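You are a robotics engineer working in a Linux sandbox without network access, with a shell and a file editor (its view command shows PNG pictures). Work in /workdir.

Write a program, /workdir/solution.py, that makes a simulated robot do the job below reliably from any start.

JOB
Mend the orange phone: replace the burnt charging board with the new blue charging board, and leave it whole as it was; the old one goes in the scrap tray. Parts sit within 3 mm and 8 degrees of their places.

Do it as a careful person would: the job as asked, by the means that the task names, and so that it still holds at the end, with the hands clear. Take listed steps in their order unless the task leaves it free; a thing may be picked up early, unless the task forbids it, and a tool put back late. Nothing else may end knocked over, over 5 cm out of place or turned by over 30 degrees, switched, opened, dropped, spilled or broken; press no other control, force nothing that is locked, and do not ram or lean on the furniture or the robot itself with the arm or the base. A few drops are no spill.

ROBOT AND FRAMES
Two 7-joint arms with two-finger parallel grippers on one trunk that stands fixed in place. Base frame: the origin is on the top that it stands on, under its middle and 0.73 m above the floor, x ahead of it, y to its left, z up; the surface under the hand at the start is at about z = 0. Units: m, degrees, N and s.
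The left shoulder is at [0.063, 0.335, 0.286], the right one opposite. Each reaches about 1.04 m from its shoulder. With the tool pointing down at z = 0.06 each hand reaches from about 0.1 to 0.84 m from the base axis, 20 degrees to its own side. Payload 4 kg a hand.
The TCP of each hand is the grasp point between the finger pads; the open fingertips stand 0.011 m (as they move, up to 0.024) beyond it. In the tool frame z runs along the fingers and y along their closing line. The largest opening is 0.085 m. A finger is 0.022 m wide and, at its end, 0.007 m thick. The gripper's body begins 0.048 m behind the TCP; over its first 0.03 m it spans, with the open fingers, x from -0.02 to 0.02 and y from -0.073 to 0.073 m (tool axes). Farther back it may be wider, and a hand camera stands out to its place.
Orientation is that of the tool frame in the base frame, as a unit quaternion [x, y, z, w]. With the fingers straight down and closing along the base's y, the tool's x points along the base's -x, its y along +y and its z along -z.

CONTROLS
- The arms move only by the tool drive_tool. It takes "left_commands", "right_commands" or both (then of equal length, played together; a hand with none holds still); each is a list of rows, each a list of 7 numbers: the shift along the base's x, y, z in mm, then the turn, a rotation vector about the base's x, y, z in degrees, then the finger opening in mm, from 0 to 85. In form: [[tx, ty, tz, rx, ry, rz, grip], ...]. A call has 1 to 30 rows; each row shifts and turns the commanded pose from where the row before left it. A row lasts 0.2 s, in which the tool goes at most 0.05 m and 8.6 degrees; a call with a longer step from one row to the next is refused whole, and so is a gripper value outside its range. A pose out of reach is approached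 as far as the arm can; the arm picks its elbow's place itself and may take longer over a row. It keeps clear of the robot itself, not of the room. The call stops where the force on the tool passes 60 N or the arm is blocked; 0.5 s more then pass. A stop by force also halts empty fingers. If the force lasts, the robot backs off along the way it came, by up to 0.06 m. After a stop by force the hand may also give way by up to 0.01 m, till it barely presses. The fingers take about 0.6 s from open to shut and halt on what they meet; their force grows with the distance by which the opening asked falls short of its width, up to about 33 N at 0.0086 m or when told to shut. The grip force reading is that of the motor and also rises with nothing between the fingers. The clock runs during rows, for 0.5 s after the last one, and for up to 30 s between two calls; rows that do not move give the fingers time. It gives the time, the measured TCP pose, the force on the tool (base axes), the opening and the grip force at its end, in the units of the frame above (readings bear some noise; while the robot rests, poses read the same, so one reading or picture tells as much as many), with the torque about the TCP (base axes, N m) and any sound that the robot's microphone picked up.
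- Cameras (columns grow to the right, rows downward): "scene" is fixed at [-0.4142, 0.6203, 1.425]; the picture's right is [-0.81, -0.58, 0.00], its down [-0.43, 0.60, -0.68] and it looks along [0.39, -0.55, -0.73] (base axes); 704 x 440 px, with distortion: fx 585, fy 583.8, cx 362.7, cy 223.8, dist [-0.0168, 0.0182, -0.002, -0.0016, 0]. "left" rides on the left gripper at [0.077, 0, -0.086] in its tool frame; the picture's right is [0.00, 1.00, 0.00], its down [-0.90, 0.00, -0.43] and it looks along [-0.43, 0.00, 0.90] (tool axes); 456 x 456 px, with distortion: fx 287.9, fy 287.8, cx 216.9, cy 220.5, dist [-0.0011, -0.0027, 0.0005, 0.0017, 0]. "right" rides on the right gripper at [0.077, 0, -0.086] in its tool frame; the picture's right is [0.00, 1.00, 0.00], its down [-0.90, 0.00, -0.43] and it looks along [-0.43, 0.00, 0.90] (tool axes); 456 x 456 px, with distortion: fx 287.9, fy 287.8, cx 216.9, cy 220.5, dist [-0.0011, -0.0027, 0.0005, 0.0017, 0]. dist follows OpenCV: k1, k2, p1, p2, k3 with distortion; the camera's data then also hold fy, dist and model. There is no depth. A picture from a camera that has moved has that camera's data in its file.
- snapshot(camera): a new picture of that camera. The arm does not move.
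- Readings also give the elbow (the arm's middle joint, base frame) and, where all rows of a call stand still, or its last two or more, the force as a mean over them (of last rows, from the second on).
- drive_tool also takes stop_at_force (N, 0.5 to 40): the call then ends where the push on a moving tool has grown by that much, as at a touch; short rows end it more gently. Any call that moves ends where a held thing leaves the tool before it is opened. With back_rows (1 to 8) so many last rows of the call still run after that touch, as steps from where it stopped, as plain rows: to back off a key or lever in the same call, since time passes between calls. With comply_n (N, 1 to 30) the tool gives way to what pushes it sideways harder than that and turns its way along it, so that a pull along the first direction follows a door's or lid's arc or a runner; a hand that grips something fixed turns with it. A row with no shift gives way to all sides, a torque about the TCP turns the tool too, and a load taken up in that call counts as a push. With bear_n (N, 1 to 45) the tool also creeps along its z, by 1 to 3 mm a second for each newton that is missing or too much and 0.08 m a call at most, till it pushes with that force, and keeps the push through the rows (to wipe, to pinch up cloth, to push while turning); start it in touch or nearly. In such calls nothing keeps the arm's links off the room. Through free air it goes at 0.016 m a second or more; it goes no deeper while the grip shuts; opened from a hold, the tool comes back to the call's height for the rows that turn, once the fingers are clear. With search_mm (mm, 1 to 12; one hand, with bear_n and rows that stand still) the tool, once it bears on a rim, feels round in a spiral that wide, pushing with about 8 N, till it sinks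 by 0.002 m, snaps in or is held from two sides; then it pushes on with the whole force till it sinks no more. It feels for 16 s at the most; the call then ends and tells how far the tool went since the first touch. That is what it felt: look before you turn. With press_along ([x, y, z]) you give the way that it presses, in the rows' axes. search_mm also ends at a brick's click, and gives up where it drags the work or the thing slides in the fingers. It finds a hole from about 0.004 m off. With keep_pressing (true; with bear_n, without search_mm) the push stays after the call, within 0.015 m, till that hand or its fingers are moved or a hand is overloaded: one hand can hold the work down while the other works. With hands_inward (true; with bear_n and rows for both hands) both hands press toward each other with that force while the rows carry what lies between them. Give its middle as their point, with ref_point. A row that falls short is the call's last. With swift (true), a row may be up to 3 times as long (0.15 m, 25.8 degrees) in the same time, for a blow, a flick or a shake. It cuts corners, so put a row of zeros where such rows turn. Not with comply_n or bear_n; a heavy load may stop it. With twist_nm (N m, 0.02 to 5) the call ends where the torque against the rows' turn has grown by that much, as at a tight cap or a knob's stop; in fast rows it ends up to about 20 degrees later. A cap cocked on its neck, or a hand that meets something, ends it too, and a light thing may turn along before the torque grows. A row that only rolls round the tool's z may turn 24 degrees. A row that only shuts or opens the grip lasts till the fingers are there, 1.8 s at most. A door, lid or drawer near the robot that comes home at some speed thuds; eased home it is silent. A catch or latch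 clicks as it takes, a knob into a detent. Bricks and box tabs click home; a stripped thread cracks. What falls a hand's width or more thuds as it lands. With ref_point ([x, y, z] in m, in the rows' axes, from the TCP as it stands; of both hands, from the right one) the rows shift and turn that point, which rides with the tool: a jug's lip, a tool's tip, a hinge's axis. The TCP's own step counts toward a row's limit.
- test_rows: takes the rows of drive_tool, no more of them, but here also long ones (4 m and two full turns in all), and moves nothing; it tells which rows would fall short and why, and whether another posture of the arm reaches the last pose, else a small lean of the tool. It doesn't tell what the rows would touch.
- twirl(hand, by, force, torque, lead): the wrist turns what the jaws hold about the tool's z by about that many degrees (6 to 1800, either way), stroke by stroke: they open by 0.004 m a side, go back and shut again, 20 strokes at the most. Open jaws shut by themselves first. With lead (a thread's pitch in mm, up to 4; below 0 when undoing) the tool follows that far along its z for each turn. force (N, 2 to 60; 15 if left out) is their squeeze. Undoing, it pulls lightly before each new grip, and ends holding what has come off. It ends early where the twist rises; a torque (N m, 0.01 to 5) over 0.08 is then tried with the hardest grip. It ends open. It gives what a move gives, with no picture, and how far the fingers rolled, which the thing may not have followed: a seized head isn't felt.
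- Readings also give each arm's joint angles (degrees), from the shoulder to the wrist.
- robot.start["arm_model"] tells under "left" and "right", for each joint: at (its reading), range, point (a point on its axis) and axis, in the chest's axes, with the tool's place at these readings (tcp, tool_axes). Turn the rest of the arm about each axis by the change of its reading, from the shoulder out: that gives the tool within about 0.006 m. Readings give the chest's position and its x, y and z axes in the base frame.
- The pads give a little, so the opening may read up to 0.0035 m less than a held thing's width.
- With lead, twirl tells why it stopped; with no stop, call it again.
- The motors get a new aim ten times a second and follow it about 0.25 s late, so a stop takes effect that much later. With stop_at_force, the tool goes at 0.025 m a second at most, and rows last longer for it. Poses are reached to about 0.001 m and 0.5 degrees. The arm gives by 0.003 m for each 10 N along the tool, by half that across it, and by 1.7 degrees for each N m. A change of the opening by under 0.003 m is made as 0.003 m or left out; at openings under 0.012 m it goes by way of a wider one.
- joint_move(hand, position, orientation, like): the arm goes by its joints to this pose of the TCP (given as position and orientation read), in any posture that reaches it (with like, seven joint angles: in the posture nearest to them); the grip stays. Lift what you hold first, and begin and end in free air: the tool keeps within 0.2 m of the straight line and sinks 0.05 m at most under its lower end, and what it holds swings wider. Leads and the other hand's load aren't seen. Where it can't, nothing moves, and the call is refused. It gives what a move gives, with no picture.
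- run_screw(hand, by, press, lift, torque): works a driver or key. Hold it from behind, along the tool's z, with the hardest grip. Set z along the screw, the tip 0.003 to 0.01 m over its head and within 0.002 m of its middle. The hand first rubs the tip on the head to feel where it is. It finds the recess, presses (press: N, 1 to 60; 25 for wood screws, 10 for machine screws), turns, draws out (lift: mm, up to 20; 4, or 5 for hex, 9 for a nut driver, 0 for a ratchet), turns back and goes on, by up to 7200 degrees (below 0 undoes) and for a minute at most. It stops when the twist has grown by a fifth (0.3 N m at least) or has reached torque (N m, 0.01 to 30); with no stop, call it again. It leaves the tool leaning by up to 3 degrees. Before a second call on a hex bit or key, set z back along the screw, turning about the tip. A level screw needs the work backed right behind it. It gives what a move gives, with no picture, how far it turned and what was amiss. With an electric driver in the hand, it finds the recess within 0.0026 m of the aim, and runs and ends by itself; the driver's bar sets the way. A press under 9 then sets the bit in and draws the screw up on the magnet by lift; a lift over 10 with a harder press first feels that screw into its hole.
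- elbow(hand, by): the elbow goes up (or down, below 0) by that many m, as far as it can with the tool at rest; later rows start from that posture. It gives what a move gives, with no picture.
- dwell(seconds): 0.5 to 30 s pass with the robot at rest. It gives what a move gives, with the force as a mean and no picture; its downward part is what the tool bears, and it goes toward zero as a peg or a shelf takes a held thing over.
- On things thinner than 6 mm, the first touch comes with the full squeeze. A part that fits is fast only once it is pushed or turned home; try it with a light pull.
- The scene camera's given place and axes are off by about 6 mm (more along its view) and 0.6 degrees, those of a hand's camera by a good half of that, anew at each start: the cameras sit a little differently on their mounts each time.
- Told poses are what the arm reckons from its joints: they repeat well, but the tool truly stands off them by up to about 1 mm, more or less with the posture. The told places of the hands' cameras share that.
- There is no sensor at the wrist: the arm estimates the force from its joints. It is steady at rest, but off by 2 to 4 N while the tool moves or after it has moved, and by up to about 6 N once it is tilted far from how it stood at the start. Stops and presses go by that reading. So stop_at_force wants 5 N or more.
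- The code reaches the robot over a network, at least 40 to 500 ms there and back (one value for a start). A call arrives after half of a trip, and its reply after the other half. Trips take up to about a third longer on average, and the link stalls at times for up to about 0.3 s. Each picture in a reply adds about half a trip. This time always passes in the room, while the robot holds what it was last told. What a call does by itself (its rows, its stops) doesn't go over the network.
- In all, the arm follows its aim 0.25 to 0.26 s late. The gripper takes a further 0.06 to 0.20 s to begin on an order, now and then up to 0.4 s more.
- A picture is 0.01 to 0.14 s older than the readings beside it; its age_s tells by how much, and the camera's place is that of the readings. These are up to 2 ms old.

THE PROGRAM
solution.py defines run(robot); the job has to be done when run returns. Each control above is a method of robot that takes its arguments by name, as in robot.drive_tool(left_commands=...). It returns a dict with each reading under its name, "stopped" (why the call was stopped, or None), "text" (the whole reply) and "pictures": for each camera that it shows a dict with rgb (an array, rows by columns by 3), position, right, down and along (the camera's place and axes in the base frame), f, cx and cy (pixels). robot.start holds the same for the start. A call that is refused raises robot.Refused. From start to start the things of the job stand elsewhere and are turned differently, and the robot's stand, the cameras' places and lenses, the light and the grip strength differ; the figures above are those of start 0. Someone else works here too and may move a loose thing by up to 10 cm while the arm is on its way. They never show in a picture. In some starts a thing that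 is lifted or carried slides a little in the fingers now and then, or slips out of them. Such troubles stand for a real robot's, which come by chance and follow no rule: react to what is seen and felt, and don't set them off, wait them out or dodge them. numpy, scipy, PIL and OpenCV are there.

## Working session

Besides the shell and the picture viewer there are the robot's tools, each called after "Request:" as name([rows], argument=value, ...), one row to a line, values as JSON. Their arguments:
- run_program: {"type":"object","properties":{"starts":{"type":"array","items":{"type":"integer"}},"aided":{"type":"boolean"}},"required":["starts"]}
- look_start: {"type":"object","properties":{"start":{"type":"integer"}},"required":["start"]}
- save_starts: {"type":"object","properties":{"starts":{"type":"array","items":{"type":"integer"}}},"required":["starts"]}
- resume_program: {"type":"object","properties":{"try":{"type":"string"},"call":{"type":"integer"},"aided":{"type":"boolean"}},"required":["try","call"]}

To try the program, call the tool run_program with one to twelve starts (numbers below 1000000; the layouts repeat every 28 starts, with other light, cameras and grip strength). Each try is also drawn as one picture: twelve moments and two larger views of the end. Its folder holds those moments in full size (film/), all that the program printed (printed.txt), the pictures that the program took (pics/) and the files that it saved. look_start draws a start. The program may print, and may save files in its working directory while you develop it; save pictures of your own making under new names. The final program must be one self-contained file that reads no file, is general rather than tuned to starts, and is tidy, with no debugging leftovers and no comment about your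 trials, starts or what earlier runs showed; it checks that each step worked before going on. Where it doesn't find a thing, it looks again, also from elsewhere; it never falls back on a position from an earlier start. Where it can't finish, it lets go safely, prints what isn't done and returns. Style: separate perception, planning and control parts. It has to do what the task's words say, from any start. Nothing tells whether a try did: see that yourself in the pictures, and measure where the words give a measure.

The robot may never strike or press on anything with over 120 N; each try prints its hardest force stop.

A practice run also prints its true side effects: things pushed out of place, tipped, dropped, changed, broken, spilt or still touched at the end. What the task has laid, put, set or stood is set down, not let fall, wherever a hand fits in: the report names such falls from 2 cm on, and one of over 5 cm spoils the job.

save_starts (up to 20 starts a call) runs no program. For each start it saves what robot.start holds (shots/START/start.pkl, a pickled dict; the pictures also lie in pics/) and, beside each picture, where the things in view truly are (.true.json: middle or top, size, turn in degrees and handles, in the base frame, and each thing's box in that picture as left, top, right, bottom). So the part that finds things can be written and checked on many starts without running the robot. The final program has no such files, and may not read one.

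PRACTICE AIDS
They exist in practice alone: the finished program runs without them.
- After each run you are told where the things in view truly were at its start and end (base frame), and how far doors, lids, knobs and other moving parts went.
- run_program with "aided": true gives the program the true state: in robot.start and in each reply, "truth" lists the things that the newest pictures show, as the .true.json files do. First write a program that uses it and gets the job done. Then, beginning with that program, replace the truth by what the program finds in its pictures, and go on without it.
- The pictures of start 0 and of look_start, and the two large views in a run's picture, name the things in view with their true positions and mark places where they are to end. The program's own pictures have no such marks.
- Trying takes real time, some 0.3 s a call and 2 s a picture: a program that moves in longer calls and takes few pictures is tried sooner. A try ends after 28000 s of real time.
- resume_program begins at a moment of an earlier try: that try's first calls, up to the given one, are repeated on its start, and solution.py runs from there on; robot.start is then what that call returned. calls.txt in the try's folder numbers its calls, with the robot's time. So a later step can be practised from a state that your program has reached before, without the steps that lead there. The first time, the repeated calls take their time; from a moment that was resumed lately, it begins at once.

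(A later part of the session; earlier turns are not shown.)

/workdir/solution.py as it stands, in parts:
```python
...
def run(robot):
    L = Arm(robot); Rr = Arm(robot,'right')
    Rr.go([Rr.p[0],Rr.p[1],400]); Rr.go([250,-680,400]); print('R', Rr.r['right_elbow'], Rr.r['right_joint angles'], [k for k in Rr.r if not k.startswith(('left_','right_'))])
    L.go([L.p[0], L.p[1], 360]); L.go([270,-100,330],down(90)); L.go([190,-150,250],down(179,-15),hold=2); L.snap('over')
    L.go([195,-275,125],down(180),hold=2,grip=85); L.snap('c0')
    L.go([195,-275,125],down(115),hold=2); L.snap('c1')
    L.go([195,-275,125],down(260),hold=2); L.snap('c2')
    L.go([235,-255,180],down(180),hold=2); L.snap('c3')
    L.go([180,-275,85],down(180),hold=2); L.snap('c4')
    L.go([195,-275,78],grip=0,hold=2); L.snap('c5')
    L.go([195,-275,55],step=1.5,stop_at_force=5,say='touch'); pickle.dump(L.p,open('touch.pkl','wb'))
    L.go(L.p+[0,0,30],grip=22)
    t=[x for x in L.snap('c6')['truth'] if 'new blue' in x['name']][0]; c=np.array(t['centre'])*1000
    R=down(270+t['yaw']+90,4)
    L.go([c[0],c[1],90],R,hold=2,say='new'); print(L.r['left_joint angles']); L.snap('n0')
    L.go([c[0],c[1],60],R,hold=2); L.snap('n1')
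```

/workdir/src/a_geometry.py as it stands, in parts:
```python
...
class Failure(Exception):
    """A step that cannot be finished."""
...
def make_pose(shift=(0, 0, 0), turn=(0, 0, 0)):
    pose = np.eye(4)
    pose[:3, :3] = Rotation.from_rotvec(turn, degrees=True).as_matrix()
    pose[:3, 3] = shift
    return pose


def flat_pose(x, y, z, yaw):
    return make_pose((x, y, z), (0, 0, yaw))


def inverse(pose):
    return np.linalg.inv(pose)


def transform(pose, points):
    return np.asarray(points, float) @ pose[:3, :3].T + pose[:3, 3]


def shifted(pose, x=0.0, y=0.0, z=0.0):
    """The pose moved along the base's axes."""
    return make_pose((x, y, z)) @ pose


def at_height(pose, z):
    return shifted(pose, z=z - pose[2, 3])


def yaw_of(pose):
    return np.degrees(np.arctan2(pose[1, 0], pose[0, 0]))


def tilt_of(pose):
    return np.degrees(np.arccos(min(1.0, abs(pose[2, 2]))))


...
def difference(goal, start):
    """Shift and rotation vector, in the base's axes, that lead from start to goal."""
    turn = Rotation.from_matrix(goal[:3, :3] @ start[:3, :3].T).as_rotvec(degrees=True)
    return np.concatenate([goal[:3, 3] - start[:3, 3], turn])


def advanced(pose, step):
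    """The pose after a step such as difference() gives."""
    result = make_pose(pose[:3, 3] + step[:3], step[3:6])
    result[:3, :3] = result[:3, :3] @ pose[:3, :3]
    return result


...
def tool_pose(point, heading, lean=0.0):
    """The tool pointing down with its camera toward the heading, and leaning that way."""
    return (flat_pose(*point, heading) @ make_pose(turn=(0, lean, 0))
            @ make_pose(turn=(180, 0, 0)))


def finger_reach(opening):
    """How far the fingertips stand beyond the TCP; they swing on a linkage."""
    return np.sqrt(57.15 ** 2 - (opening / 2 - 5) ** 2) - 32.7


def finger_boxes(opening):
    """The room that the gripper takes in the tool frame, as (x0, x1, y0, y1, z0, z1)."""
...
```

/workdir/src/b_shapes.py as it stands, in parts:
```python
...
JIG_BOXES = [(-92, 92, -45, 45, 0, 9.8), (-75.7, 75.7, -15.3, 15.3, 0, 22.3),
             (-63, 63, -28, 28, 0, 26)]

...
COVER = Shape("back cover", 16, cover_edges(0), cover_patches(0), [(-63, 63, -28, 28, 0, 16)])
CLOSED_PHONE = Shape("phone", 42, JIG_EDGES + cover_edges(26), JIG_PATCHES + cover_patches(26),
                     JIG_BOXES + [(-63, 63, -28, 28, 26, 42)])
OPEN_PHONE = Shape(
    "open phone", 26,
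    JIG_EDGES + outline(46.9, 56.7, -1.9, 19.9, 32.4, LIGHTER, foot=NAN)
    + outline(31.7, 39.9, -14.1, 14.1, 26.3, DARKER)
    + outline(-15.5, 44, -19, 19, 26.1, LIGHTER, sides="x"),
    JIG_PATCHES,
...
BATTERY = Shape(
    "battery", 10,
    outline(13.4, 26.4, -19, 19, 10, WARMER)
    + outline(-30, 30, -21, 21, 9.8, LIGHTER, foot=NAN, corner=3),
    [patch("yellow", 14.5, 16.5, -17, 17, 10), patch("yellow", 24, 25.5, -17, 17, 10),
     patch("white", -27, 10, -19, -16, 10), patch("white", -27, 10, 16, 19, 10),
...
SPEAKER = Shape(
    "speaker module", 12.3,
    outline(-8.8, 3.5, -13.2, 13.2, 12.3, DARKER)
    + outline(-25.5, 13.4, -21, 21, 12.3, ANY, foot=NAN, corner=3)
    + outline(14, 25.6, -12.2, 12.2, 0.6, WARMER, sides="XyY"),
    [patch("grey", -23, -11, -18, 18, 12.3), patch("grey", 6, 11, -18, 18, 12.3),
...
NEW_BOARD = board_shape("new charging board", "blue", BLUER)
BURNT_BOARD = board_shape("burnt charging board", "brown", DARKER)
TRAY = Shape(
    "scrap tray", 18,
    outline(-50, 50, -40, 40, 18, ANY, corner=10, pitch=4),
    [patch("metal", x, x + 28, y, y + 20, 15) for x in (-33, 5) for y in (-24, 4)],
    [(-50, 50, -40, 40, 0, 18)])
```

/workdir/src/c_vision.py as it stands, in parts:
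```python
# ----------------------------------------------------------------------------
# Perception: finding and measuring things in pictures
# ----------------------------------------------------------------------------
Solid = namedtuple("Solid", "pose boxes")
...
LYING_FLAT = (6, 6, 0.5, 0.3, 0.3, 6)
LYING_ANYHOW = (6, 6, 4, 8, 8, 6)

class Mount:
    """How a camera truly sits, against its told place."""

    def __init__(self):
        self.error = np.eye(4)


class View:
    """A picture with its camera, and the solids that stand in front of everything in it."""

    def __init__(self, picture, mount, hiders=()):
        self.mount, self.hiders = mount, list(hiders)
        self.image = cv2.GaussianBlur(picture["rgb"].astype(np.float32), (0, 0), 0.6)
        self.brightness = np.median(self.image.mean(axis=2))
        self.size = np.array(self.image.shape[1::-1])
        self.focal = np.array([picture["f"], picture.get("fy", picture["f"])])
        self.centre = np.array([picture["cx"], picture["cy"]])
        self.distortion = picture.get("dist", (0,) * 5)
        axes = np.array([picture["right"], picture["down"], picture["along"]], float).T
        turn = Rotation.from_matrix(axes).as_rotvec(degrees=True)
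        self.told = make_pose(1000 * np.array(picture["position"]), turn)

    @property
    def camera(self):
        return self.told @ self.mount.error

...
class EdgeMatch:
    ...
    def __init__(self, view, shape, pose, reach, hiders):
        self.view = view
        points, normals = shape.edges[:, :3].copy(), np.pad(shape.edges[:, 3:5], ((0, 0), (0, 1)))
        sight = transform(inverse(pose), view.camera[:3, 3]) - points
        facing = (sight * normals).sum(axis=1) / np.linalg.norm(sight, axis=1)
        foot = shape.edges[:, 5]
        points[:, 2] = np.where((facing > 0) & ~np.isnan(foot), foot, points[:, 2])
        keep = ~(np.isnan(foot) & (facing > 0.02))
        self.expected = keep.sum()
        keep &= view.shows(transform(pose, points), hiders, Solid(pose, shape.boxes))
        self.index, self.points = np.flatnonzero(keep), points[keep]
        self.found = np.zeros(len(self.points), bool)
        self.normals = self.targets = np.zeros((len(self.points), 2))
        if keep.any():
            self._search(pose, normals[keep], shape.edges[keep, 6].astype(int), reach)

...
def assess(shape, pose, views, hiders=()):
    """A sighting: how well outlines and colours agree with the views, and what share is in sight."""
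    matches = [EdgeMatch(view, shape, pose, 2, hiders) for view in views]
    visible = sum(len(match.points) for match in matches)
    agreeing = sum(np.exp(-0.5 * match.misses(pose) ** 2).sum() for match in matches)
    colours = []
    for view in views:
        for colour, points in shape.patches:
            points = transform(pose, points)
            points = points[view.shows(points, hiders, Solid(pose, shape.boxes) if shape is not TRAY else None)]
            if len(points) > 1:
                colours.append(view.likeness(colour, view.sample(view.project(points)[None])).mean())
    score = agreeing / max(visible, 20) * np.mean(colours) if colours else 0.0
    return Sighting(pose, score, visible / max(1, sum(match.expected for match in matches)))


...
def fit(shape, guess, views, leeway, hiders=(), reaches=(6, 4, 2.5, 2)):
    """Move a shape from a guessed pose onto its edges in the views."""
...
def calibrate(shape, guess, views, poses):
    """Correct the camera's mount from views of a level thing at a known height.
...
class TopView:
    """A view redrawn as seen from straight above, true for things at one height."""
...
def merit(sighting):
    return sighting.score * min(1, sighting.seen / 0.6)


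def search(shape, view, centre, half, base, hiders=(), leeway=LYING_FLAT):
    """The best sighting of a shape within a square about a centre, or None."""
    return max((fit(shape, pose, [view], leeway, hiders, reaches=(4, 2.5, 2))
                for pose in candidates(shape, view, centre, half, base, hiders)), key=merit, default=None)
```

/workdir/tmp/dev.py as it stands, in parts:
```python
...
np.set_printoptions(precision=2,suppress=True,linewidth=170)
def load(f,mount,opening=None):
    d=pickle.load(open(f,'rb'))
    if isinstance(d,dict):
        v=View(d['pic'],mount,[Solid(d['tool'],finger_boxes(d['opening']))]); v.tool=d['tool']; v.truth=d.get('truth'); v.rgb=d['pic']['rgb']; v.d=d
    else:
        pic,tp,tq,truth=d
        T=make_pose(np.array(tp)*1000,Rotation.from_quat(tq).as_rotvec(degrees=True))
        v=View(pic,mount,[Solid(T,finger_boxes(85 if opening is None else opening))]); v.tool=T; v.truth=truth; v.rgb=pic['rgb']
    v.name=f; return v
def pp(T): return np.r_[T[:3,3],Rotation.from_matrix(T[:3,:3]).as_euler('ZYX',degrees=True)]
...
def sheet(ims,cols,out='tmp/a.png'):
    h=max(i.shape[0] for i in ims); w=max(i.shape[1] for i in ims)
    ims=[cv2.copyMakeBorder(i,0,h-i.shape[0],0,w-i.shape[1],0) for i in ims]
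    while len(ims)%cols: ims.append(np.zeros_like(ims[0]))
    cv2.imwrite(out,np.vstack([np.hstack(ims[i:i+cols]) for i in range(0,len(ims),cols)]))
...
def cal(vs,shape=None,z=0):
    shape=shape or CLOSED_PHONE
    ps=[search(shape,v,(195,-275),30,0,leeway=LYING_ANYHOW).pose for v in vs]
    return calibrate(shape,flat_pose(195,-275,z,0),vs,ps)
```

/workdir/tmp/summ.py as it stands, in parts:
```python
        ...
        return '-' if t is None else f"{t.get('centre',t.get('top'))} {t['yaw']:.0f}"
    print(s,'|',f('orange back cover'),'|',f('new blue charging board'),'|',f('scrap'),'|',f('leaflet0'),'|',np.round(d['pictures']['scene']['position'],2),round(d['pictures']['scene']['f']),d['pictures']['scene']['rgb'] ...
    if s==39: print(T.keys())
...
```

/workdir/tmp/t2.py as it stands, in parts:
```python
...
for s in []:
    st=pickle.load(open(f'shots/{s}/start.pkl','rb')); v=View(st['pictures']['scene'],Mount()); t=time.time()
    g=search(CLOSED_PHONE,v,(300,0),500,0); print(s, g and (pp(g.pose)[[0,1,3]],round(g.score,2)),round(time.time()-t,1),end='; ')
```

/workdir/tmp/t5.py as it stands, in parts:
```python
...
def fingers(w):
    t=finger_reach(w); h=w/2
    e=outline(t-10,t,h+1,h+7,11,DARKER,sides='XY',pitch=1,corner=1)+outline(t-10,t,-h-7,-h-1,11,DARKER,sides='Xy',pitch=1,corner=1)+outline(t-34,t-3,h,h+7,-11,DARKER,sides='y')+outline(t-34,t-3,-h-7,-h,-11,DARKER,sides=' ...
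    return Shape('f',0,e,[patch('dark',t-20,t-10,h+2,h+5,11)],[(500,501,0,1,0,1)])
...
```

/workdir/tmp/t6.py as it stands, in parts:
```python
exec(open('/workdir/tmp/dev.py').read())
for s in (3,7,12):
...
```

```bash
cd /workdir; python - <<'EOF'
import pickle,numpy as np
np.set_printoptions(precision=2,suppress=True,linewidth=170)
A=[pickle.load(open(f'shots/{s}/start.pkl','rb')) for s in range(40)]
for k in ('left_position','left_orientation','left_joint angles','right_position','right_orientation','right_elbow','left_opening'):
    a=np.array([x[k] for x in A]); print(k,a.min(0),a.max(0))
s=open('src/c_vision.py').read()
s=s.replace('''    def __init__(self, picture, mount, hiders=()):
        self.mount, self.hiders = mount, list(hiders)''','''    def __init__(self, picture, told, mount, hiders=()):
        self.told, self.mount, self.hiders = told, mount, list(hiders)''')
s=s.replace('''        axes = np.array([picture["right"], picture["down"], picture["along"]], float).T
        turn = Rotation.from_matrix(axes).as_rotvec(degrees=True)
        self.told = make_pose(1000 * np.array(picture["position"]), turn)
''','')
s=s.replace('''class Mount:''','''def told_pose(picture):
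    axes = np.array([picture["right"], picture["down"], picture["along"]], float).T
    return make_pose(1000 * np.array(picture["position"]), Rotation.from_matrix(axes).as_rotvec(degrees=True))


class Mount:''')
s=s.replace("Solid(pose, shape.boxes) if shape is not TRAY else None","Solid(pose, shape.boxes)")
s+='''def bare_surface(view, phone):
    """A top view of the table, and where it shows the same bare mat as lies round the jig."""
    top = TopView(view, phone[:2, 3], 360, phone[2, 3], 3.0)
    log = np.log(top.rgb + 6)
    hue = log[..., :2] - log[..., 1:]
    outside = (np.abs(transform(inverse(phone), top.points)[..., :2]) - OPEN_PHONE.high[:2]).max(axis=-1)
    mat = np.median(hue[top.shown & (outside > 8) & (outside < 30)], axis=0)
    bare = top.shown & np.all(np.abs(hue - mat) < (0.3, 0.2), axis=-1)
    return top, cv2.medianBlur(bare.astype(np.uint8), 3).astype(bool)


'''
open('src/c_vision.py','w').write(s)
s=open('src/b_shapes.py').read()
s=s.replace("(-63, 63, -28, 28, 0, 26)]","(-63, 63, -28, 28, 0, 25)]").replace("[(-50, 50, -40, 40, 0, 18)]","[(-50, 50, -40, 40, 0, 2)]")
open('src/b_shapes.py','w').write(s)
s=open('tmp/dev.py').read()
i=s.index('def load('); j=s.index('def pp(')
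s=s[:i]+'''NOM=make_pose((77,0,-86),(-20.0,-19.97,88.42))
def load(f,mount,opening=None):
    d=pickle.load(open(f,'rb'))
    if isinstance(d,dict):
        v=View(d['pic'],d['told'],mount,[Solid(d['tool'],finger_boxes(d['opening']))]); v.tool=d['tool']; v.truth=d.get('truth'); v.rgb=d['pic']['rgb']; v.d=d
    else:
        pic,tp,tq,truth=d
        T=make_pose(np.array(tp)*1000,Rotation.from_quat(tq).as_rotvec(degrees=True))
        v=View(pic,T@NOM,mount,[Solid(T,finger_boxes(85 if opening is None else opening))]); v.tool=T; v.truth=truth; v.rgb=pic['rgb']
    v.name=f; return v
'''+s[j:]
open('tmp/dev.py','w').write(s)
EOF
cat > src/d_plan.py <<'EOF'
# ----------------------------------------------------------------------------
# Planning: how each part is held, and where it goes
# ----------------------------------------------------------------------------

CARRY_HEIGHT = 44           # of a carried part's underside; clears the open phone and all on the mat
HOVER_HEIGHT = 52           # of the empty fingertips; clears the closed phone
SURVEY_HEIGHT = 250
TRANSIT_HEIGHT = 340        # clears the standing leaflets
HEADINGS = (-130, 120)      # what the left wrist can turn to


@dataclass(frozen=True, eq=False)
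class Part:
    shape: Shape
    seat: tuple             # its origin in the phone's frame
    tips: tuple             # where the fingertips take it, in its own frame
    width: float            # between the pads
    play: float             # extra opening while the fingers go round it
    engaged: float          # this near above its seat it can only be inside its guides
    heading: float = 0      # of the hand, against the part
    lean: float = 0
    snap: tuple = None      # where it is pressed home, if it is a snap fit

    @property
    def name(self):
        return self.shape.name

    @property
    def grasp(self):
        """The tool's pose in the part's frame."""
        return tool_pose(self.tips, self.heading, self.lean) @ make_pose((0, 0, -finger_reach(self.width)))

    @property
    def hold_leeway(self):
        """Between the pads a part can only slide along them and swing about their closing line."""
        return (0.5, 3, 2, 5, 0.5, 0.4) if self.heading else (3, 0.5, 2, 0.5, 5, 0.4)

    def seat_in(self, phone):
        return phone @ make_pose(self.seat)


def board_part(shape):
    """A board is taken by its socket. The lean keeps the wrist off the other arm's base."""
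    return Part(shape, (-48.2, 0, 26), (-2.4, 5.8, 4.3), 13.9, 7, 3.5, heading=90, lean=3.5)


COVER_PART = Part(COVER, (0, 0, 26), (0, 0, 4), 56, 11, 2.3, snap=(0, 0, 16))
BATTERY_PART = Part(BATTERY, (15, 0, 27.4), (0, 0, 4), 42, 10, 1.8)
SPEAKER_PART = Part(SPEAKER, (-31, 0, 26), (2, 0, 5.5), 42, 10, 3, snap=(3, 0, 12.3))
BURNT_PART, NEW_PART = board_part(BURNT_BOARD), board_part(NEW_BOARD)
IN_THE_WAY = (COVER_PART, BATTERY_PART, SPEAKER_PART)


def heading_of(tool):
    """The tool's heading, unwrapped so that turns between two headings never wind the wrist up."""
    return (yaw_of(tool) + 200) % 360 - 200


def plan_grasp(part, pose):
    """The tool's pose on a part; the other way round where the wrist cannot turn that far."""
    grasp = pose @ part.grasp
    if HEADINGS[0] <= heading_of(grasp) <= HEADINGS[1]:
        return grasp
    tips = make_pose(part.tips)
    return pose @ tips @ make_pose(turn=(0, 0, 180)) @ inverse(tips) @ part.grasp


def levelled(pose, z=None):
    return flat_pose(*pose[:2, 3], pose[2, 3] if z is None else z, yaw_of(pose))


def lowest_point(shape, pose):
    return min(transform(pose, [(x, y, box[4]) for box in shape.boxes
                                for x in box[:2] for y in box[2:4]])[:, 2])


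def lookouts(centre, height):
    """Tool poses from which the camera looks down on the table round a point."""
    for offset in ((0, 0), (-40, 70), (30, -70), (-60, -20)):
        yield tool_pose((*(np.array(centre) + offset), height), 0, -15)


def choose_spot(part, phone, top, bare, others):
    """A pose on the bare mat with room for a part, the fingers round it and the camera above.

    The others are (shape, pose) pairs of the low things known to lie about.
    """
    known = np.zeros(bare.shape, bool)
    near_known = np.zeros(bare.shape, bool)
    for shape, pose in others:
        outside = (np.abs(transform(inverse(pose), top.points)[..., :2]) - shape.high[:2]).max(axis=-1)
        known |= outside < 3
        near_known |= outside < 35

    def clearance(free, pose, x0, x1, y0, y1):
        """For each cell, the least room round a rectangle that is drawn about it in a pose's axes."""
        room = top.cell * cv2.distanceTransform(np.pad(np.uint8(free), 1), cv2.DIST_L2, 5)[1:-1, 1:-1]
        corners = np.array([(x0, y0), (x1, y0), (x1, y1), (x0, y1)]) @ pose[:2, :2].T / top.cell
        kernel = cv2.fillConvexPoly(np.zeros((81, 81), np.uint8), np.int32(40.5 + corners[:, ::-1]), 1)
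        return cv2.erode(room, kernel)

    (x0, y0, _), (x1, y1, _) = part.shape.low, part.shape.high
    hand, reach = phone @ part.grasp, (part.width + part.play) / 2 + 9
    room = np.minimum.reduce([clearance(bare & ~known, phone, x0, x1, y0, y1),
                              clearance(bare & ~known, hand, -12, 12, -reach, reach),
                              clearance(bare | near_known, hand, 0, 65, -25, 25)])
    merits = np.minimum(room, 18) - 0.02 * np.linalg.norm(top.points - phone[:3, 3], axis=-1)
    best = np.unravel_index(np.where(room > 4, merits, -np.inf).argmax(), room.shape)
    if room[best] <= 4:
        return None
    return flat_pose(*top.points[best], yaw_of(phone))


EOF
cat > src/e_control.py <<'EOF'
# ----------------------------------------------------------------------------
# Control: the arm
# ----------------------------------------------------------------------------

TOUCH_FORCE = 6
PRESS_FORCE = 42


class Mishap(Failure):
    """A step that went wrong in a way that another go may mend."""


class Arm:
    """An arm with its gripper and hand camera. The aim is the pose last commanded."""

    def __init__(self, robot, side):
        self.robot, self.side = robot, side
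        self._read(robot.start)
        self.aim, self.width = self.pose, min(self.opening, 85)
        self.camera = inverse(self.pose) @ told_pose(robot.start["pictures"][side])
        self.mount = Mount()
        self.snaps = 0

    def _read(self, reply):
        turn = Rotation.from_quat(reply[f"{self.side}_orientation"]).as_rotvec(degrees=True)
        self.pose = make_pose(1000 * np.array(reply[f"{self.side}_position"]), turn)
        self.force = np.array(reply[f"{self.side}_ft_force"])
        self.opening = 1000 * reply[f"{self.side}_opening"]

    def _drive(self, steps, guard=None):
        """Run the steps, and tell whether they all ran."""
        options = {"stop_at_force": guard} if guard else {}
        for first in range(0, len(steps), 30):
            some = steps[first:first + 30]
            options[f"{self.side}_commands"] = [[*map(float, step), float(self.width)] for step in some]
            reply = self.robot.drive_tool(**options)
            self._read(reply)
            self.snaps += "snap" in reply["text"]
            if reply["stopped"] or "out of reach" in reply["text"]:
                self.aim = self.pose
                return False
            for step in some:
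                self.aim = advanced(self.aim, step)
        return True

    def move(self, goal, pace=25, guard=None):
        """Go straight to a pose, at a pace in mm a row, and tell whether nothing stopped the move."""
        if abs(heading_of(goal) - heading_of(self.aim)) > 150:
            halfway = tool_pose((goal[:3, 3] + self.aim[:3, 3]) / 2,
                                (heading_of(goal) + heading_of(self.aim)) / 2)
            if not self.move(halfway, pace, guard):
                return False
        distance, angle = gap(goal, self.aim)
        count = int(max(1, np.ceil(distance / pace), np.ceil(angle / 8)))
        rest = [] if guard else [np.zeros(6)] * 2
        return self._drive([difference(goal, self.aim) / count] * count + rest, guard)

    def reach(self, goal, pace=25):
        """Go to a pose through free air, and make sure of getting there."""
        for _ in range(2):
            self.move(goal, pace)
            distance, angle = gap(goal, self.pose)
            if distance < 3 and angle < 2:
                return
            self.aim = self.pose
        raise Mishap("the hand did not get where it was sent")

    def settle(self, goal):
        """Go to a pose close by, and work off what friction in the joints leaves over."""
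        self.reach(goal, pace=6)
        for _ in range(3):
            distance, angle = gap(goal, self.pose)
            if distance < 0.4 and angle < 0.3:
                break
            self.move(advanced(self.aim, 0.8 * difference(goal, self.pose)))

    def rise(self, z, pace=10):
        if self.pose[2, 3] < z - 2:
            self.reach(at_height(self.aim, z), pace)

    def travel(self, goal, pace=25):
        """Go up, across and down to a pose."""
        self.rise(goal[2, 3])
        if self.pose[2, 3] > goal[2, 3] + 5:
            self.reach(at_height(goal, self.pose[2, 3]), pace)
        self.reach(goal, pace)

    def lower(self, depth):
        """Go down by a depth at most, and tell whether the hand touched something on the way."""
        before = self.force[2]
        finished = self.move(shifted(self.aim, z=-depth), pace=1.5, guard=TOUCH_FORCE)
        return not finished or self.force[2] - before > TOUCH_FORCE

    def press(self):
        """Push straight down, harder and harder, until a catch snaps; then ease off."""
        touching, resting, snaps = self.aim, self.force.copy(), self.snaps
        for _ in range(14):
            load = self.force - resting
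            if self.snaps > snaps or load[2] > PRESS_FORCE:
                break
            self.move(shifted(self.aim, *np.clip(0.25 * load[:2], -2, 2), -3.5), pace=2)
        self.move(touching, pace=5)
        return self.snaps > snaps

    def set_fingers(self, width):
        if width != self.width:
            self.width = width
            self._drive([np.zeros(6)] * 3)

    def look(self):
        picture = self.robot.snapshot(camera=self.side)["pictures"][self.side]
        return View(picture, self.pose @ self.camera, self.mount, [Solid(self.pose, finger_boxes(self.opening))])


EOF
cat > src/f_job.py <<'EOF'
# ----------------------------------------------------------------------------
# Control: the repair
# ----------------------------------------------------------------------------

SURE = 0.55                 # the least merit of a sighting that is believed
ATTEMPTS = 6


def believable(sighting):
    return sighting is not None and merit(sighting) > SURE


class Repair:
    def __init__(self, robot):
        self.robot = robot
        self.arm = Arm(robot, "left")
        self.phone = None
        self.places = {}            # where each loose thing's shape was last known to be
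        self.held = None            # the part in the fingers
        self.hold = None            # its pose in the tool frame
        self.mat = None             # the last top view of the table, and its bare cells

    @property
    def table(self):
        return self.phone[2, 3]

    def hiders(self, shape):
        """The solids that may stand between the camera and a shape."""
        places = {**self.places, OPEN_PHONE: self.phone}
        if self.held:
            places[self.held.shape] = self.arm.pose @ self.hold
        return [Solid(pose, other.boxes) for other, pose in places.items() if other is not shape]

    # Finding things ---------------------------------------------------------

    def find_phone(self):
        other = Arm(self.robot, "right")
        other.rise(400, pace=25)
        other.move(at_height(shifted(other.aim, *((250, -680) - other.aim[:2, 3])), 400))
        picture = self.robot.start["pictures"]["scene"]
        hint = search(CLOSED_PHONE, View(picture, told_pose(picture), Mount()), (300, 0), 500, 0)
        points = [(220, y) for y in (-150, 150, -300)]
        if believable(hint):
            points.insert(0, hint.pose[:2, 3] * (1, 0.55))
        self.arm.rise(TRANSIT_HEIGHT + 20, pace=25)
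        for point in points:
            self.arm.move(tool_pose((*point, TRANSIT_HEIGHT), 0, -15))
            sighting = search(CLOSED_PHONE, self.arm.look(), point, 300, 0, leeway=LYING_ANYHOW)
            if believable(sighting):
                self.phone = levelled(sighting.pose, 0)
                return
        raise Failure("the phone is nowhere to be seen")

    def measure_phone(self):
        """Look at the phone from all round and touch it: that places it and the hand camera."""
        arm, views, poses = self.arm, [], []
        for point, heading in (((40, 20, 180), 0), ((0, 0, 125), -65), ((0, 0, 125), 80),
                               ((0, 0, 125), 0), ((-15, 0, 90), 0)):
            arm.move(self.phone @ tool_pose(point, heading))
            view = arm.look()
            sighting = search(CLOSED_PHONE, view, self.phone[:2, 3], 30, 0, leeway=LYING_ANYHOW)
            if believable(sighting):
                views.append(view)
                poses.append(sighting.pose)
        if len(views) < 4:
            raise Mishap("the phone does not show clearly from close by")
        arm.set_fingers(0)
        arm.reach(self.phone @ tool_pose((0, 0, CLOSED_PHONE.face + finger_reach(0) + 10), 0))
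        if not arm.lower(20):
            raise Mishap("the phone was not felt where it was seen")
        table = arm.pose[2, 3] - finger_reach(0) - CLOSED_PHONE.face
        sighting = calibrate(CLOSED_PHONE, at_height(self.phone, table), views, poses)
        if not believable(sighting):
            raise Mishap("the views of the phone do not agree")
        self.phone = sighting.pose
        self.places = {part.shape: part.seat_in(self.phone) for part in (*IN_THE_WAY, BURNT_PART)}

    def survey(self):
        """Views of the whole work place, each from somewhere else."""
        for lookout in lookouts(self.phone[:2, 3] * (1, 0.55), self.table + SURVEY_HEIGHT):
            self.arm.rise(self.table + HOVER_HEIGHT + 25)
            if not self.held:
                self.arm.width = 85
            self.arm.move(lookout)
            yield self.arm.look()

    def search_view(self, shape, view, centre, half, bases):
        sightings = [search(shape, view, centre, half, self.table + base, self.hiders(shape),
                            LYING_FLAT if shape is TRAY else LYING_ANYHOW) for base in bases]
        best = max(filter(None, sightings), key=merit, default=None)
        return best.pose if believable(best) else None

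    def find(self, shape):
        """Search the work place for a thing, on the table and on top of other things."""
        for view in self.survey():
            pose = self.search_view(shape, view, view.camera[:2, 3], 280, (0,) if shape is TRAY else (0, 14, 30))
            if pose is not None:
                self.places[shape] = pose
                return pose
        raise Failure(f"the {shape.name} is nowhere to be seen")

    def find_room(self, part):
        """Look the mat over, and choose where to lay a part."""
        for view in self.survey():
            self.mat = bare_surface(view, self.phone)
            for shape, base in ((TRAY, 0), (NEW_BOARD, 14)):
                pose = self.search_view(shape, view, view.camera[:2, 3], 280, (base,))
                if pose is not None:
                    self.places[shape] = pose
            spot = self.free_spot(part)
            if spot is not None:
                return spot
        raise Failure(f"there is no room on the mat for the {part.name}")

    def free_spot(self, part):
        others = [(shape, pose) for shape, pose in self.places.items() if shape is not part.shape]
        return choose_spot(part, self.phone, *self.mat, others + [(OPEN_PHONE, self.phone)])

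    def hover_pose(self, part, pose):
        return at_height(plan_grasp(part, levelled(pose)), self.table + HOVER_HEIGHT + finger_reach(part.width))

    def inspect(self, part, guess):
        """Measure a part from two views close above where it should be; None if it is not about there."""
        arm, shape, hiders = self.arm, part.shape, self.hiders(part.shape)
        hover = self.hover_pose(part, guess)
        arm.rise(hover[2, 3])
        arm.width = part.width + part.play + 15
        arm.travel(shifted(hover, 15, 35, 15))
        views = [arm.look()]
        sighting = fit(shape, guess, views, LYING_ANYHOW, hiders)
        pose = sighting.pose if merit(sighting) > 0.75 else self.search_view(
            shape, views[0], guess[:2, 3], 120, (guess[2, 3] - self.table,))
        if pose is None:
            return None
        arm.reach(self.hover_pose(part, pose))
        views.append(arm.look())
        sighting = fit(shape, pose, views, LYING_ANYHOW, hiders, reaches=(10, 6, 4, 2.5, 2))
        if not believable(assess(shape, sighting.pose, views[1:], hiders)):
            return None
        pose = sighting.pose
        if tilt_of(pose) < 3:
            pose = levelled(pose, self.table if abs(pose[2, 3] - self.table) < 1.5 else None)
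        self.places[shape] = pose
        return pose

    def locate(self, part):
        """Where a part lies now, with the hand hovering over it."""
        pose = self.inspect(part, self.places[part.shape]) if part.shape in self.places else None
        if pose is None:
            pose = self.inspect(part, self.find(part.shape))
        if pose is None:
            raise Mishap(f"the {part.name} is not where it was seen")
        return pose

    def is_seated(self, part, pose):
        offset = inverse(part.seat_in(self.phone)) @ pose
        return (np.hypot(*offset[:2, 3]) < 2 and offset[2, 3] < 1.8
                and abs(yaw_of(offset)) < 3 and tilt_of(offset) < 3)

    # Handling parts ---------------------------------------------------------

    def check_hold(self):
        part = self.held
        if abs(self.arm.opening - part.width) > 4:
            fallen = self.arm.pose @ self.hold
            self.places[part.shape] = levelled(fallen, self.table)
            if self.arm.opening < 3:
                self.held = None
            raise Mishap(f"the {part.name} is not properly in the fingers")

    def carry(self, goal, pace=15):
        """Move the held part to a pose."""
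        self.arm.move(goal @ inverse(self.hold), pace)
        self.check_hold()
        self.arm.reach(goal @ inverse(self.hold)) if gap(self.arm.pose @ self.hold, goal)[0] > 3 else None

    def measure_hold(self):
        """See how the held part sits in the fingers, and return the view."""
        part, view = self.held, self.arm.look()
        guess, hiders = self.arm.pose @ self.hold, self.hiders(self.held.shape)
        sighting = fit(part.shape, guess, [view], part.hold_leeway, hiders, reaches=(4, 2.5, 2))
        if sighting.score < 0.75:
            tool = self.arm.pose
            starts = [tool @ make_pose((slide, 0, 0)) @ make_pose((0, 0, 18), (0, swing, 0))
                      @ make_pose((0, 0, -18)) @ self.hold for slide in (-6, 0, 6) for swing in (-12, 0, 12)]
            sighting = max([sighting] + [fit(part.shape, start, [view], 2 * np.array(part.hold_leeway), hiders,
                                             reaches=(10, 6, 4, 2.5, 2)) for start in starts],
                           key=lambda other: other.score)
        if sighting.score > 0.45:
            self.hold = inverse(self.arm.pose) @ sighting.pose
        return view

    def pick(self, part, pose):
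        """Take a part that the hand hovers over, and lift it to the carrying height."""
        arm, grasp = self.arm, plan_grasp(part, pose)
        arm.width = part.width + part.play
        above = part.shape.high[2] - part.tips[2] + 4
        arm.settle(shifted(grasp, z=above))
        if arm.lower(above) and arm.pose[2, 3] > grasp[2, 3] + 1.5:
            raise Mishap(f"a finger met something beside the {part.name}")
        arm.set_fingers(0)
        if abs(arm.opening - part.width) > 2.5:
            arm.set_fingers(part.width + part.play)
            raise Mishap(f"the fingers missed the {part.name}")
        self.held, self.hold = part, inverse(grasp) @ pose
        self.hold[(0, 2), 3] = (inverse(arm.pose) @ pose)[(0, 2), 3]
        self.lift()

    def lift(self):
        low = lowest_point(self.held.shape, self.arm.pose @ self.hold)
        goal = shifted(self.arm.aim, z=max(0, self.table + CARRY_HEIGHT - low))
        self.arm.move(goal, pace=3)
        self.check_hold()
        if self.arm.pose[2, 3] < goal[2, 3] - 3:
            raise Mishap(f"the {self.held.name} does not come up")

    def release(self):
        part, self.held = self.held, None
        self.places[part.shape] = self.arm.pose @ self.hold
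        self.arm.set_fingers(part.width + part.play)
        self.arm.rise(self.table + HOVER_HEIGHT + finger_reach(part.width), pace=6)

    def set_down(self, spot, highest=3):
        """Lower the held part onto a spot until it rests there, and let go of it."""
        part = self.held
        self.carry(at_height(spot, self.table + CARRY_HEIGHT))
        self.arm.lower(CARRY_HEIGHT + 8)
        self.check_hold()
        if lowest_point(part.shape, self.arm.pose @ self.hold) > self.table + highest:
            self.places[part.shape] = self.arm.pose @ self.hold
            self.lift()
            raise Mishap(f"something lies where the {part.name} was to go")
        self.release()

    def insert(self):
        """Bring the held part into its guides in the phone, and let go of it."""
        arm, part = self.arm, self.held
        self.carry(at_height(part.seat_in(self.phone), self.table + CARRY_HEIGHT))
        for along, across in ((0, 0), (0, 0), (1.5, 0), (-1.5, 0), (0, 1.2), (0, -1.2)):
            view = self.measure_hold()
            if gap(self.hold, inverse(part.grasp))[1] > 8:
                raise Mishap(f"the {part.name} sits askew in the fingers")
            sighting = fit(OPEN_PHONE, self.phone, [view], (0.7, 0.7, 0.3, 0.05, 0.05, 0.2),
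                           self.hiders(OPEN_PHONE), reaches=(3, 2))
            seat = part.seat_in(sighting.pose if sighting.score > SURE else self.phone)
            goal = seat @ inverse(self.hold) @ make_pose((along, across, 0))
            arm.settle(shifted(goal, z=14))
            arm.lower(14 + 8)
            self.check_hold()
            if arm.pose[2, 3] - goal[2, 3] < part.engaged:
                self.release()
                return
            self.lift()
        raise Mishap(f"the {part.name} does not go into its place")

    def press_home(self, part):
        """Press a snap fit with the closed fingers, and tell whether it is home."""
        arm = self.arm
        point = transform(part.seat_in(self.phone), part.snap) + (0, 0, finger_reach(0))
        arm.set_fingers(0)
        arm.travel(tool_pose(point + (0, 0, 8), yaw_of(self.phone)))
        arm.lower(16)
        if arm.pose[2, 3] - point[2] > part.engaged:
            return False
        snapped = arm.press()
        arm.rise(point[2] + 6)
        if snapped:
            return True
        arm.lower(14)
        return arm.pose[2, 3] - point[2] < 0.5

    def put_aside(self):
        """Lay down whatever is in the fingers."""
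        if self.held:
            self.lift()
            spot = self.free_spot(self.held)
            if spot is None:
                raise Failure(f"there is no room on the mat for the {self.held.name}")
            self.set_down(spot, highest=8)

    # The steps --------------------------------------------------------------

    def fetch(self, part):
        """Pick a part up from wherever it is."""
        seat = part.seat_in(self.phone)
        if part is BURNT_PART and self.is_seated(part, self.places.get(part.shape, np.eye(4))):
            self.arm.width = part.width + part.play
            self.arm.travel(self.hover_pose(part, seat))
            self.pick(part, seat)
        else:
            pose = self.locate(part)
            self.pick(part, seat if self.is_seated(part, pose) else pose)

    def take_out(self, part):
        spot = self.find_room(part)
        self.fetch(part)
        self.measure_hold()
        self.set_down(spot)
        if self.locate(part)[2, 3] > self.table + 20:
            raise Mishap(f"the {part.name} is not out of the phone")

    def scrap(self, part):
        self.find(TRAY)
        self.fetch(part)
        for _ in range(3):
            tray = self.places[TRAY]
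            self.carry(flat_pose(*tray[:2, 3], self.table + CARRY_HEIGHT, yaw_of(self.phone)))
            seen = self.search_view(TRAY, self.arm.look(), tray[:2, 3], 120, (0,))
            self.places[TRAY] = self.find(TRAY) if seen is None else seen
            if np.linalg.norm(self.places[TRAY][:2, 3] - tray[:2, 3]) < 8:
                break
        self.set_down(flat_pose(*self.places[TRAY][:2, 3], self.table, yaw_of(self.phone)), highest=10)
        pose = self.locate(part)
        if np.any(np.abs(transform(inverse(self.find(TRAY)), pose[:3, 3])) > (35, 25, 12)):
            raise Mishap(f"the {part.name} is not in the tray")

    def put_in(self, part):
        pose = self.locate(part)
        if not self.is_seated(part, pose):
            self.pick(part, pose)
            self.insert()
        if part.snap and not self.press_home(part):
            raise Mishap(f"the {part.name} has not snapped home")
        if not self.is_seated(part, self.locate(part)):
            raise Mishap(f"the {part.name} does not sit in its place")
        self.places[part.shape] = part.seat_in(self.phone)

    def steps(self):
        """The job as (description, action, arguments)."""
        return ([("find the phone", self.find_phone, ()), ("measure the phone", self.measure_phone, ())]
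                + [(f"take out the {part.name}", self.take_out, (part,)) for part in IN_THE_WAY]
                + [(f"put the {BURNT_PART.name} in the tray", self.scrap, (BURNT_PART,))]
                + [(f"put in the {part.name}", self.put_in, (part,)) for part in (NEW_PART, *IN_THE_WAY[::-1])])

    def persist(self, action, arguments):
        for attempt in range(1, ATTEMPTS + 1):
            try:
                self.put_aside()
                return action(*arguments)
            except Mishap as mishap:
                if attempt == ATTEMPTS:
                    raise
                print(f"Trying again: {mishap}.")

    def withdraw(self):
        """Let go safely and take the hand well clear."""
        try:
            self.put_aside()
        except Failure:
            if self.held:
                self.arm.lower(self.arm.pose[2, 3])
                self.release()
        self.arm.move(at_height(self.arm.aim, max(self.arm.pose[2, 3], 180)))


def run(robot):
    repair = Repair(robot)
    steps = repair.steps()
    try:
        while steps:
            _, action, arguments = steps[0]
            repair.persist(action, arguments)
            steps.pop(0)
        print("The phone is mended.")
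    except (Failure, robot.Refused) as failure:
        print(f"Stopped: {failure}. Not done: {'; '.join(step[0] for step in steps)}.")
    repair.withdraw()
EOF
cat > src/z_hook.py <<'EOF'


# ---- development hook (not part of the final program) ----
import pickle as _pk, sys as _sys
np.set_printoptions(precision=2, suppress=True, linewidth=200)
_S = {"n": 0, "calls": 0, "repair": None}
_log = open("log.txt", "w", buffering=1)
def _L(*a): print(*a, file=_log)
def _pp(T): return None if T is None else np.r_[T[:3, 3], Rotation.from_matrix(T[:3, :3]).as_euler('ZYX', degrees=True)]
def _stack():
    f, out = _sys._getframe(2), []
    while f:
        if f.f_code.co_name not in ('run', 'persist', '_w', '<module>', '_drive') and f.f_code.co_filename == _stack.__code__.co_filename: out.append(f.f_code.co_name)
        f = f.f_back
    return '/'.join(out[::-1])
def _look(self):
    r = self.robot.snapshot(camera=self.side); picture = r["pictures"][self.side]; _S["calls"] += 1
    R = _S["repair"]; _S["n"] += 1
    _pk.dump(dict(pic=picture, told=self.pose @ self.camera, tool=self.pose, opening=self.opening, truth=r.get("truth"), tag=_stack(), mount=self.mount.error,
                  phone=R.phone, places={k.name: v for k, v in R.places.items()}, held=R.held and R.held.name, hold=R.hold, step=_S.get("step")), open(f"v{_S['n']:03d}.pkl", "wb"))
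    _L(f"  VIEW {_S['n']} call {_S['calls']} {_stack()}")
    return View(picture, self.pose @ self.camera, self.mount, [Solid(self.pose, finger_boxes(self.opening))])
Arm.look = _look
_read0 = Arm._read
def _read(self, reply):
    _read0(self, reply)
    extra = [l for l in reply["text"].split("\n") if not l.startswith(("left_", "right_", "chest", "clock", "left joints", "right joints", "stopped"))]
    if hasattr(self, "aim"):
        _S["calls"] += 1
        _L(f"    {_S['calls']} t{reply['clock']:.0f} {_stack()} p{self.pose[:3,3].round(1)} h{heading_of(self.pose):.1f} F{self.force} o{self.opening:.1f}", (reply["stopped"] or "").replace("(left hand): the force on the tool changed by as much as was asked", "F"), extra or "")
Arm._read = _read
def _wrap(name, show):
    f = getattr(Repair, name)
    def _w(self, *a, **k):
        _S["repair"] = self
        if name == "persist": _S["step"] = (a[0].__name__, a[1] and a[1][0].name); _L("STEP", *_S["step"])
        try: out = f(self, *a, **k)
        except Failure as e:
            if not getattr(e, "told", 0): e.told = 1; _L("  !! FAIL", name, e)
            raise
        if show: _L("  >>", name, show(self, a, out))
        return out
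    setattr(Repair, name, _w)
_wrap("persist", None)
for _n in ("take_out", "scrap", "put_in", "put_aside"): _wrap(_n, None)
_wrap("measure_phone", lambda s, a, o: (_pp(s.phone), _pp(s.arm.mount.error)))
_wrap("inspect", lambda s, a, o: (a[0].name, _pp(o), "seat", None if o is None else _pp(inverse(a[0].seat_in(s.phone)) @ o)))
_wrap("search_view", lambda s, a, o: (a[0].name, _pp(o)))
_wrap("free_spot", lambda s, a, o: (a[0].name, _pp(o)))
_wrap("measure_hold", lambda s, a, o: (s.held.name, _pp(s.held.grasp @ s.hold)))
_wrap("release", None)
_wrap("press_home", lambda s, a, o: o)
_merit0 = believable
def believable(s):
    _L("     merit", None if s is None else (round(s.score, 2), round(s.seen, 2)), _stack().split('/')[-1]); return _merit0(s)
EOF
cat > build.sh <<'EOF'
cd /workdir; if [ "$1" = final ]; then cat src/[a-f]_*.py > solution.py; else cat src/[a-f]_*.py src/z_hook.py > solution.py; fi; python -m py_compile solution.py && python -m pyflakes solution.py 2>/dev/null; wc -l solution.py
EOF
sh build.sh
cat > tmp/t8.py <<'EOF'
exec(open('/workdir/tmp/dev.py').read())
ims=[]
for s in (0,3,5,7,12,16):
    m=Mount(); D=f'runs/012_start{s}/'
    o=load(D+'over.pkl',m); P=cal([load(D+f'c{i}.pkl',m) for i in range(5)]).pose
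    top,bare=bare_surface(o,P); oth=[(OPEN_PHONE,P)]+[(sh,search(sh,o,(200,-150),200,b).pose) for sh,b in ((TRAY,0),(NEW_BOARD,14))]
    im=np.ascontiguousarray((top.rgb*np.where(bare,1,.45)[...,None])[...,::-1].astype(np.uint8))
    for p in IN_THE_WAY:
        k=choose_spot(p,P,top,bare,oth); print(s,p.name,None if k is None else k[:2,3])
        if k is None: continue
        oth.append((p.shape,k)); a=(transform(k,p.shape.low)[:2]-(top.x[0],top.y[0]))/3; b=(transform(k,p.shape.high)[:2]-(top.x[0],top.y[0]))/3
        cv2.rectangle(im,(int(a[1]),int(a[0])),(int(b[1]),int(b[0])),(0,255,0),1)
    ims.append(cv2.resize(im[60:200,80:240][::-1,::-1],None,fx=3,fy=3))
sheet(ims,3)
EOF
python tmp/t8.py
```

```text
left_position [ 0.37 -0.09  0.23] [ 0.54 -0.    0.36]
left_orientation [-0.  1. -0. -0.] [0. 1. 0. 0.]
left_joint angles [ 22.4  21.6 -39.9  28.3  -6.4  67.9 122.1] [ 54.5  49.9  10.4  87.4  21.8 102.1 144.5]
right_position [ 0.35 -0.63  0.25] [ 0.48 -0.45  0.35]
right_orientation [-0.  1. -0. -0.] [0. 1. 0. 0.]
right_elbow [ 0.09 -0.43  0.66] [ 0.25 -0.27  0.71]
left_opening 0.085 0.0853
1177 solution.py
0 back cover [243.22 -61.88]
0 battery [ 261.22 -175.88]
0 speaker module [132.22 -73.88]
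3 back cover [210.53 -92.96]
3 battery [ 213.53 -179.96]
3 speaker module [111.53 -62.96]
5 back cover [213.02 -56.04]
5 battery [108.02 -71.04]
5 speaker module [ 216.02 -185.04]
7 back cover None
7 battery [ 128.99 -175.95]
7 speaker module [ 257.99 -169.95]
12 back cover [168.28 -88.87]
12 battery [ 135.28 -172.87]
12 speaker module [279.28 -94.87]
16 back cover [ 167.62 -167.07]
16 battery [176.62 -83.07]
16 speaker module [104.62 -89.07]
```

View /workdir/tmp/a.png

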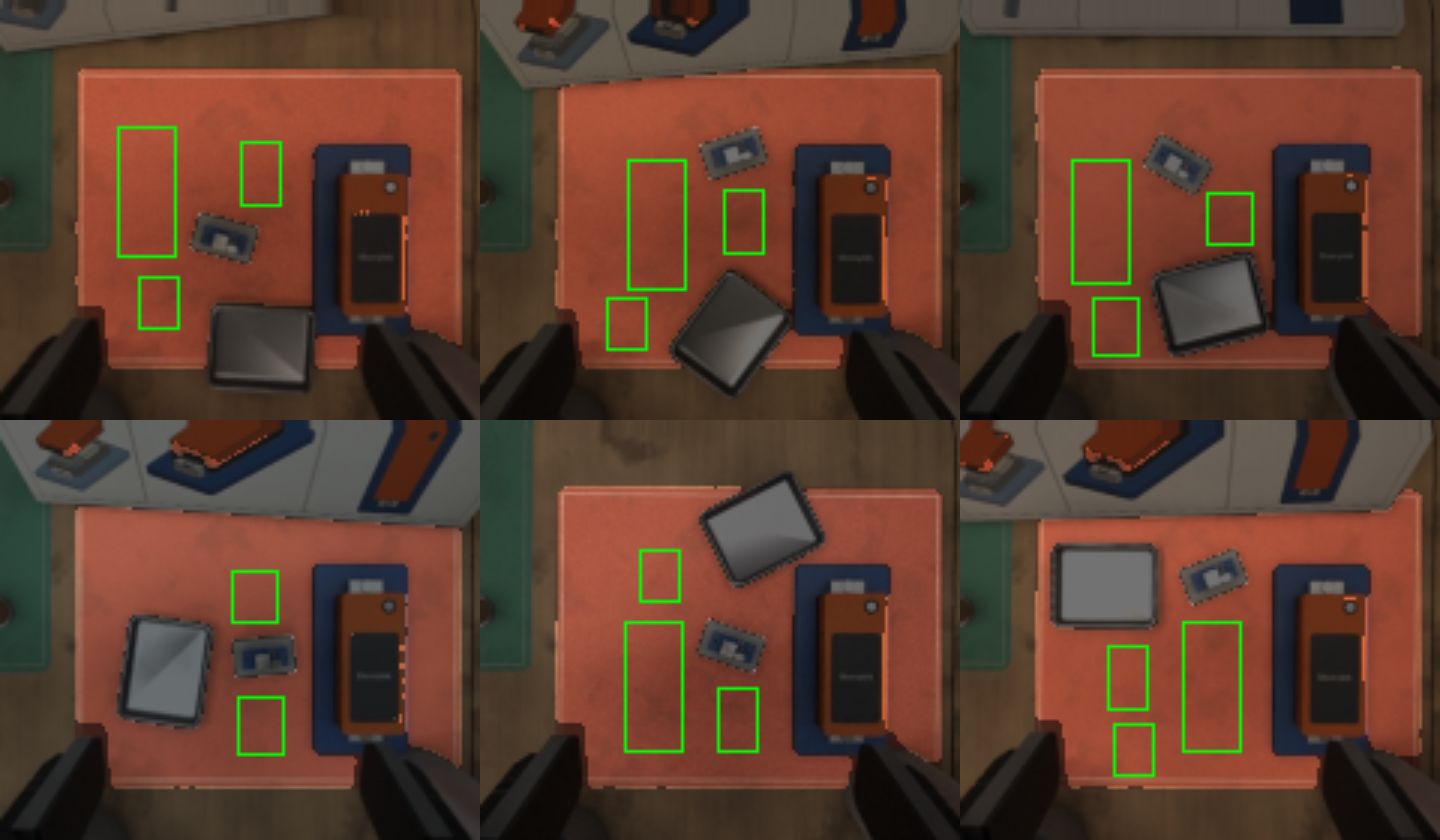

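```bash
cd /workdir; python - <<'EOF'
s=open('src/d_plan.py').read()
i=s.index("    def clearance(free")
s=s[:i]+'''    def clearance(free, pose, x0, x1, y0, y1):
        """For each cell, the least room round a rectangle that is drawn about it in a pose's axes."""
        room = top.cell * cv2.distanceTransform(np.pad(np.uint8(free), 1), cv2.DIST_L2, 5)[1:-1, 1:-1]
        corners = np.array([(x0, y0), (x1, y0), (x1, y1), (x0, y1)]) @ pose[:2, :2].T / top.cell
        kernel = cv2.fillConvexPoly(np.zeros((61, 61), np.uint8), np.int32(30.5 + corners[:, ::-1]), 1)
        return cv2.erode(room, kernel)

    (x0, y0, _), (x1, y1, _) = part.shape.low, part.shape.high
    fingers = (part.width + part.play) / 2 + 9
    distance = np.linalg.norm(top.points - phone[:3, 3], axis=-1)
    spots = []
    for turn in (0,) if part.heading else (0, 30, -30, 60, -60, 90, -90):
        pose = phone @ make_pose(turn=(0, 0, turn))
        hand = pose @ part.grasp
        room = np.minimum.reduce([clearance(bare & ~known, pose, x0, x1, y0, y1),
                                  clearance(bare & ~known, hand, -12, 12, -fingers, fingers),
                                  clearance(bare | near_known, hand, 0, 65, -25, 25)])
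        merits = np.where(room > 4, np.minimum(room, 18) - 0.02 * distance - 6 * bool(turn), -np.inf)
        best = np.unravel_index(merits.argmax(), merits.shape)
        if np.isfinite(merits[best]):
            spots.append((merits[best], flat_pose(*top.points[best], yaw_of(pose))))
    return max(spots, key=lambda spot: spot[0])[1] if spots else None


'''
open('src/d_plan.py','w').write(s)
s=open('src/b_shapes.py').read()
s=s.replace("[(-50, 50, -40, 40, 0, 2)]","[(-50, 50, -40, 40, -1, -1)]")
open('src/b_shapes.py','w').write(s)
EOF
sed -i 's/k\[:2,3\])$/pp(k)[[0,1,3]])/' tmp/t8.py; python tmp/t8.py | tr '\n' ';'; sh build.sh
```

```text
0 back cover [243.22 -61.88  -0.17];0 battery [ 261.22 -175.88   -0.17];0 speaker module [132.22 -73.88  -0.17];3 back cover [210.53 -92.96  -0.22];3 battery [ 213.53 -179.96   -0.22];3 speaker module [111.53 -62.96  -0.22];5 back cover [213.02 -56.04   0.11];5 battery [108.02 -71.04   0.11];5 speaker module [ 216.02 -185.04    0.11];7 back cover [ 284.99 -151.95   90.01];7 battery [ 128.99 -175.95    0.01];7 speaker module [293.99 -34.95 -89.99];12 back cover [168.28 -88.87  -0.34];12 battery [ 135.28 -172.87   -0.34];12 speaker module [279.28 -94.87  -0.34];16 back cover [ 167.62 -167.07   -0.48];16 battery [176.62 -83.07  -0.48];16 speaker module [104.62 -89.07  -0.48];1182 solution.py
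```

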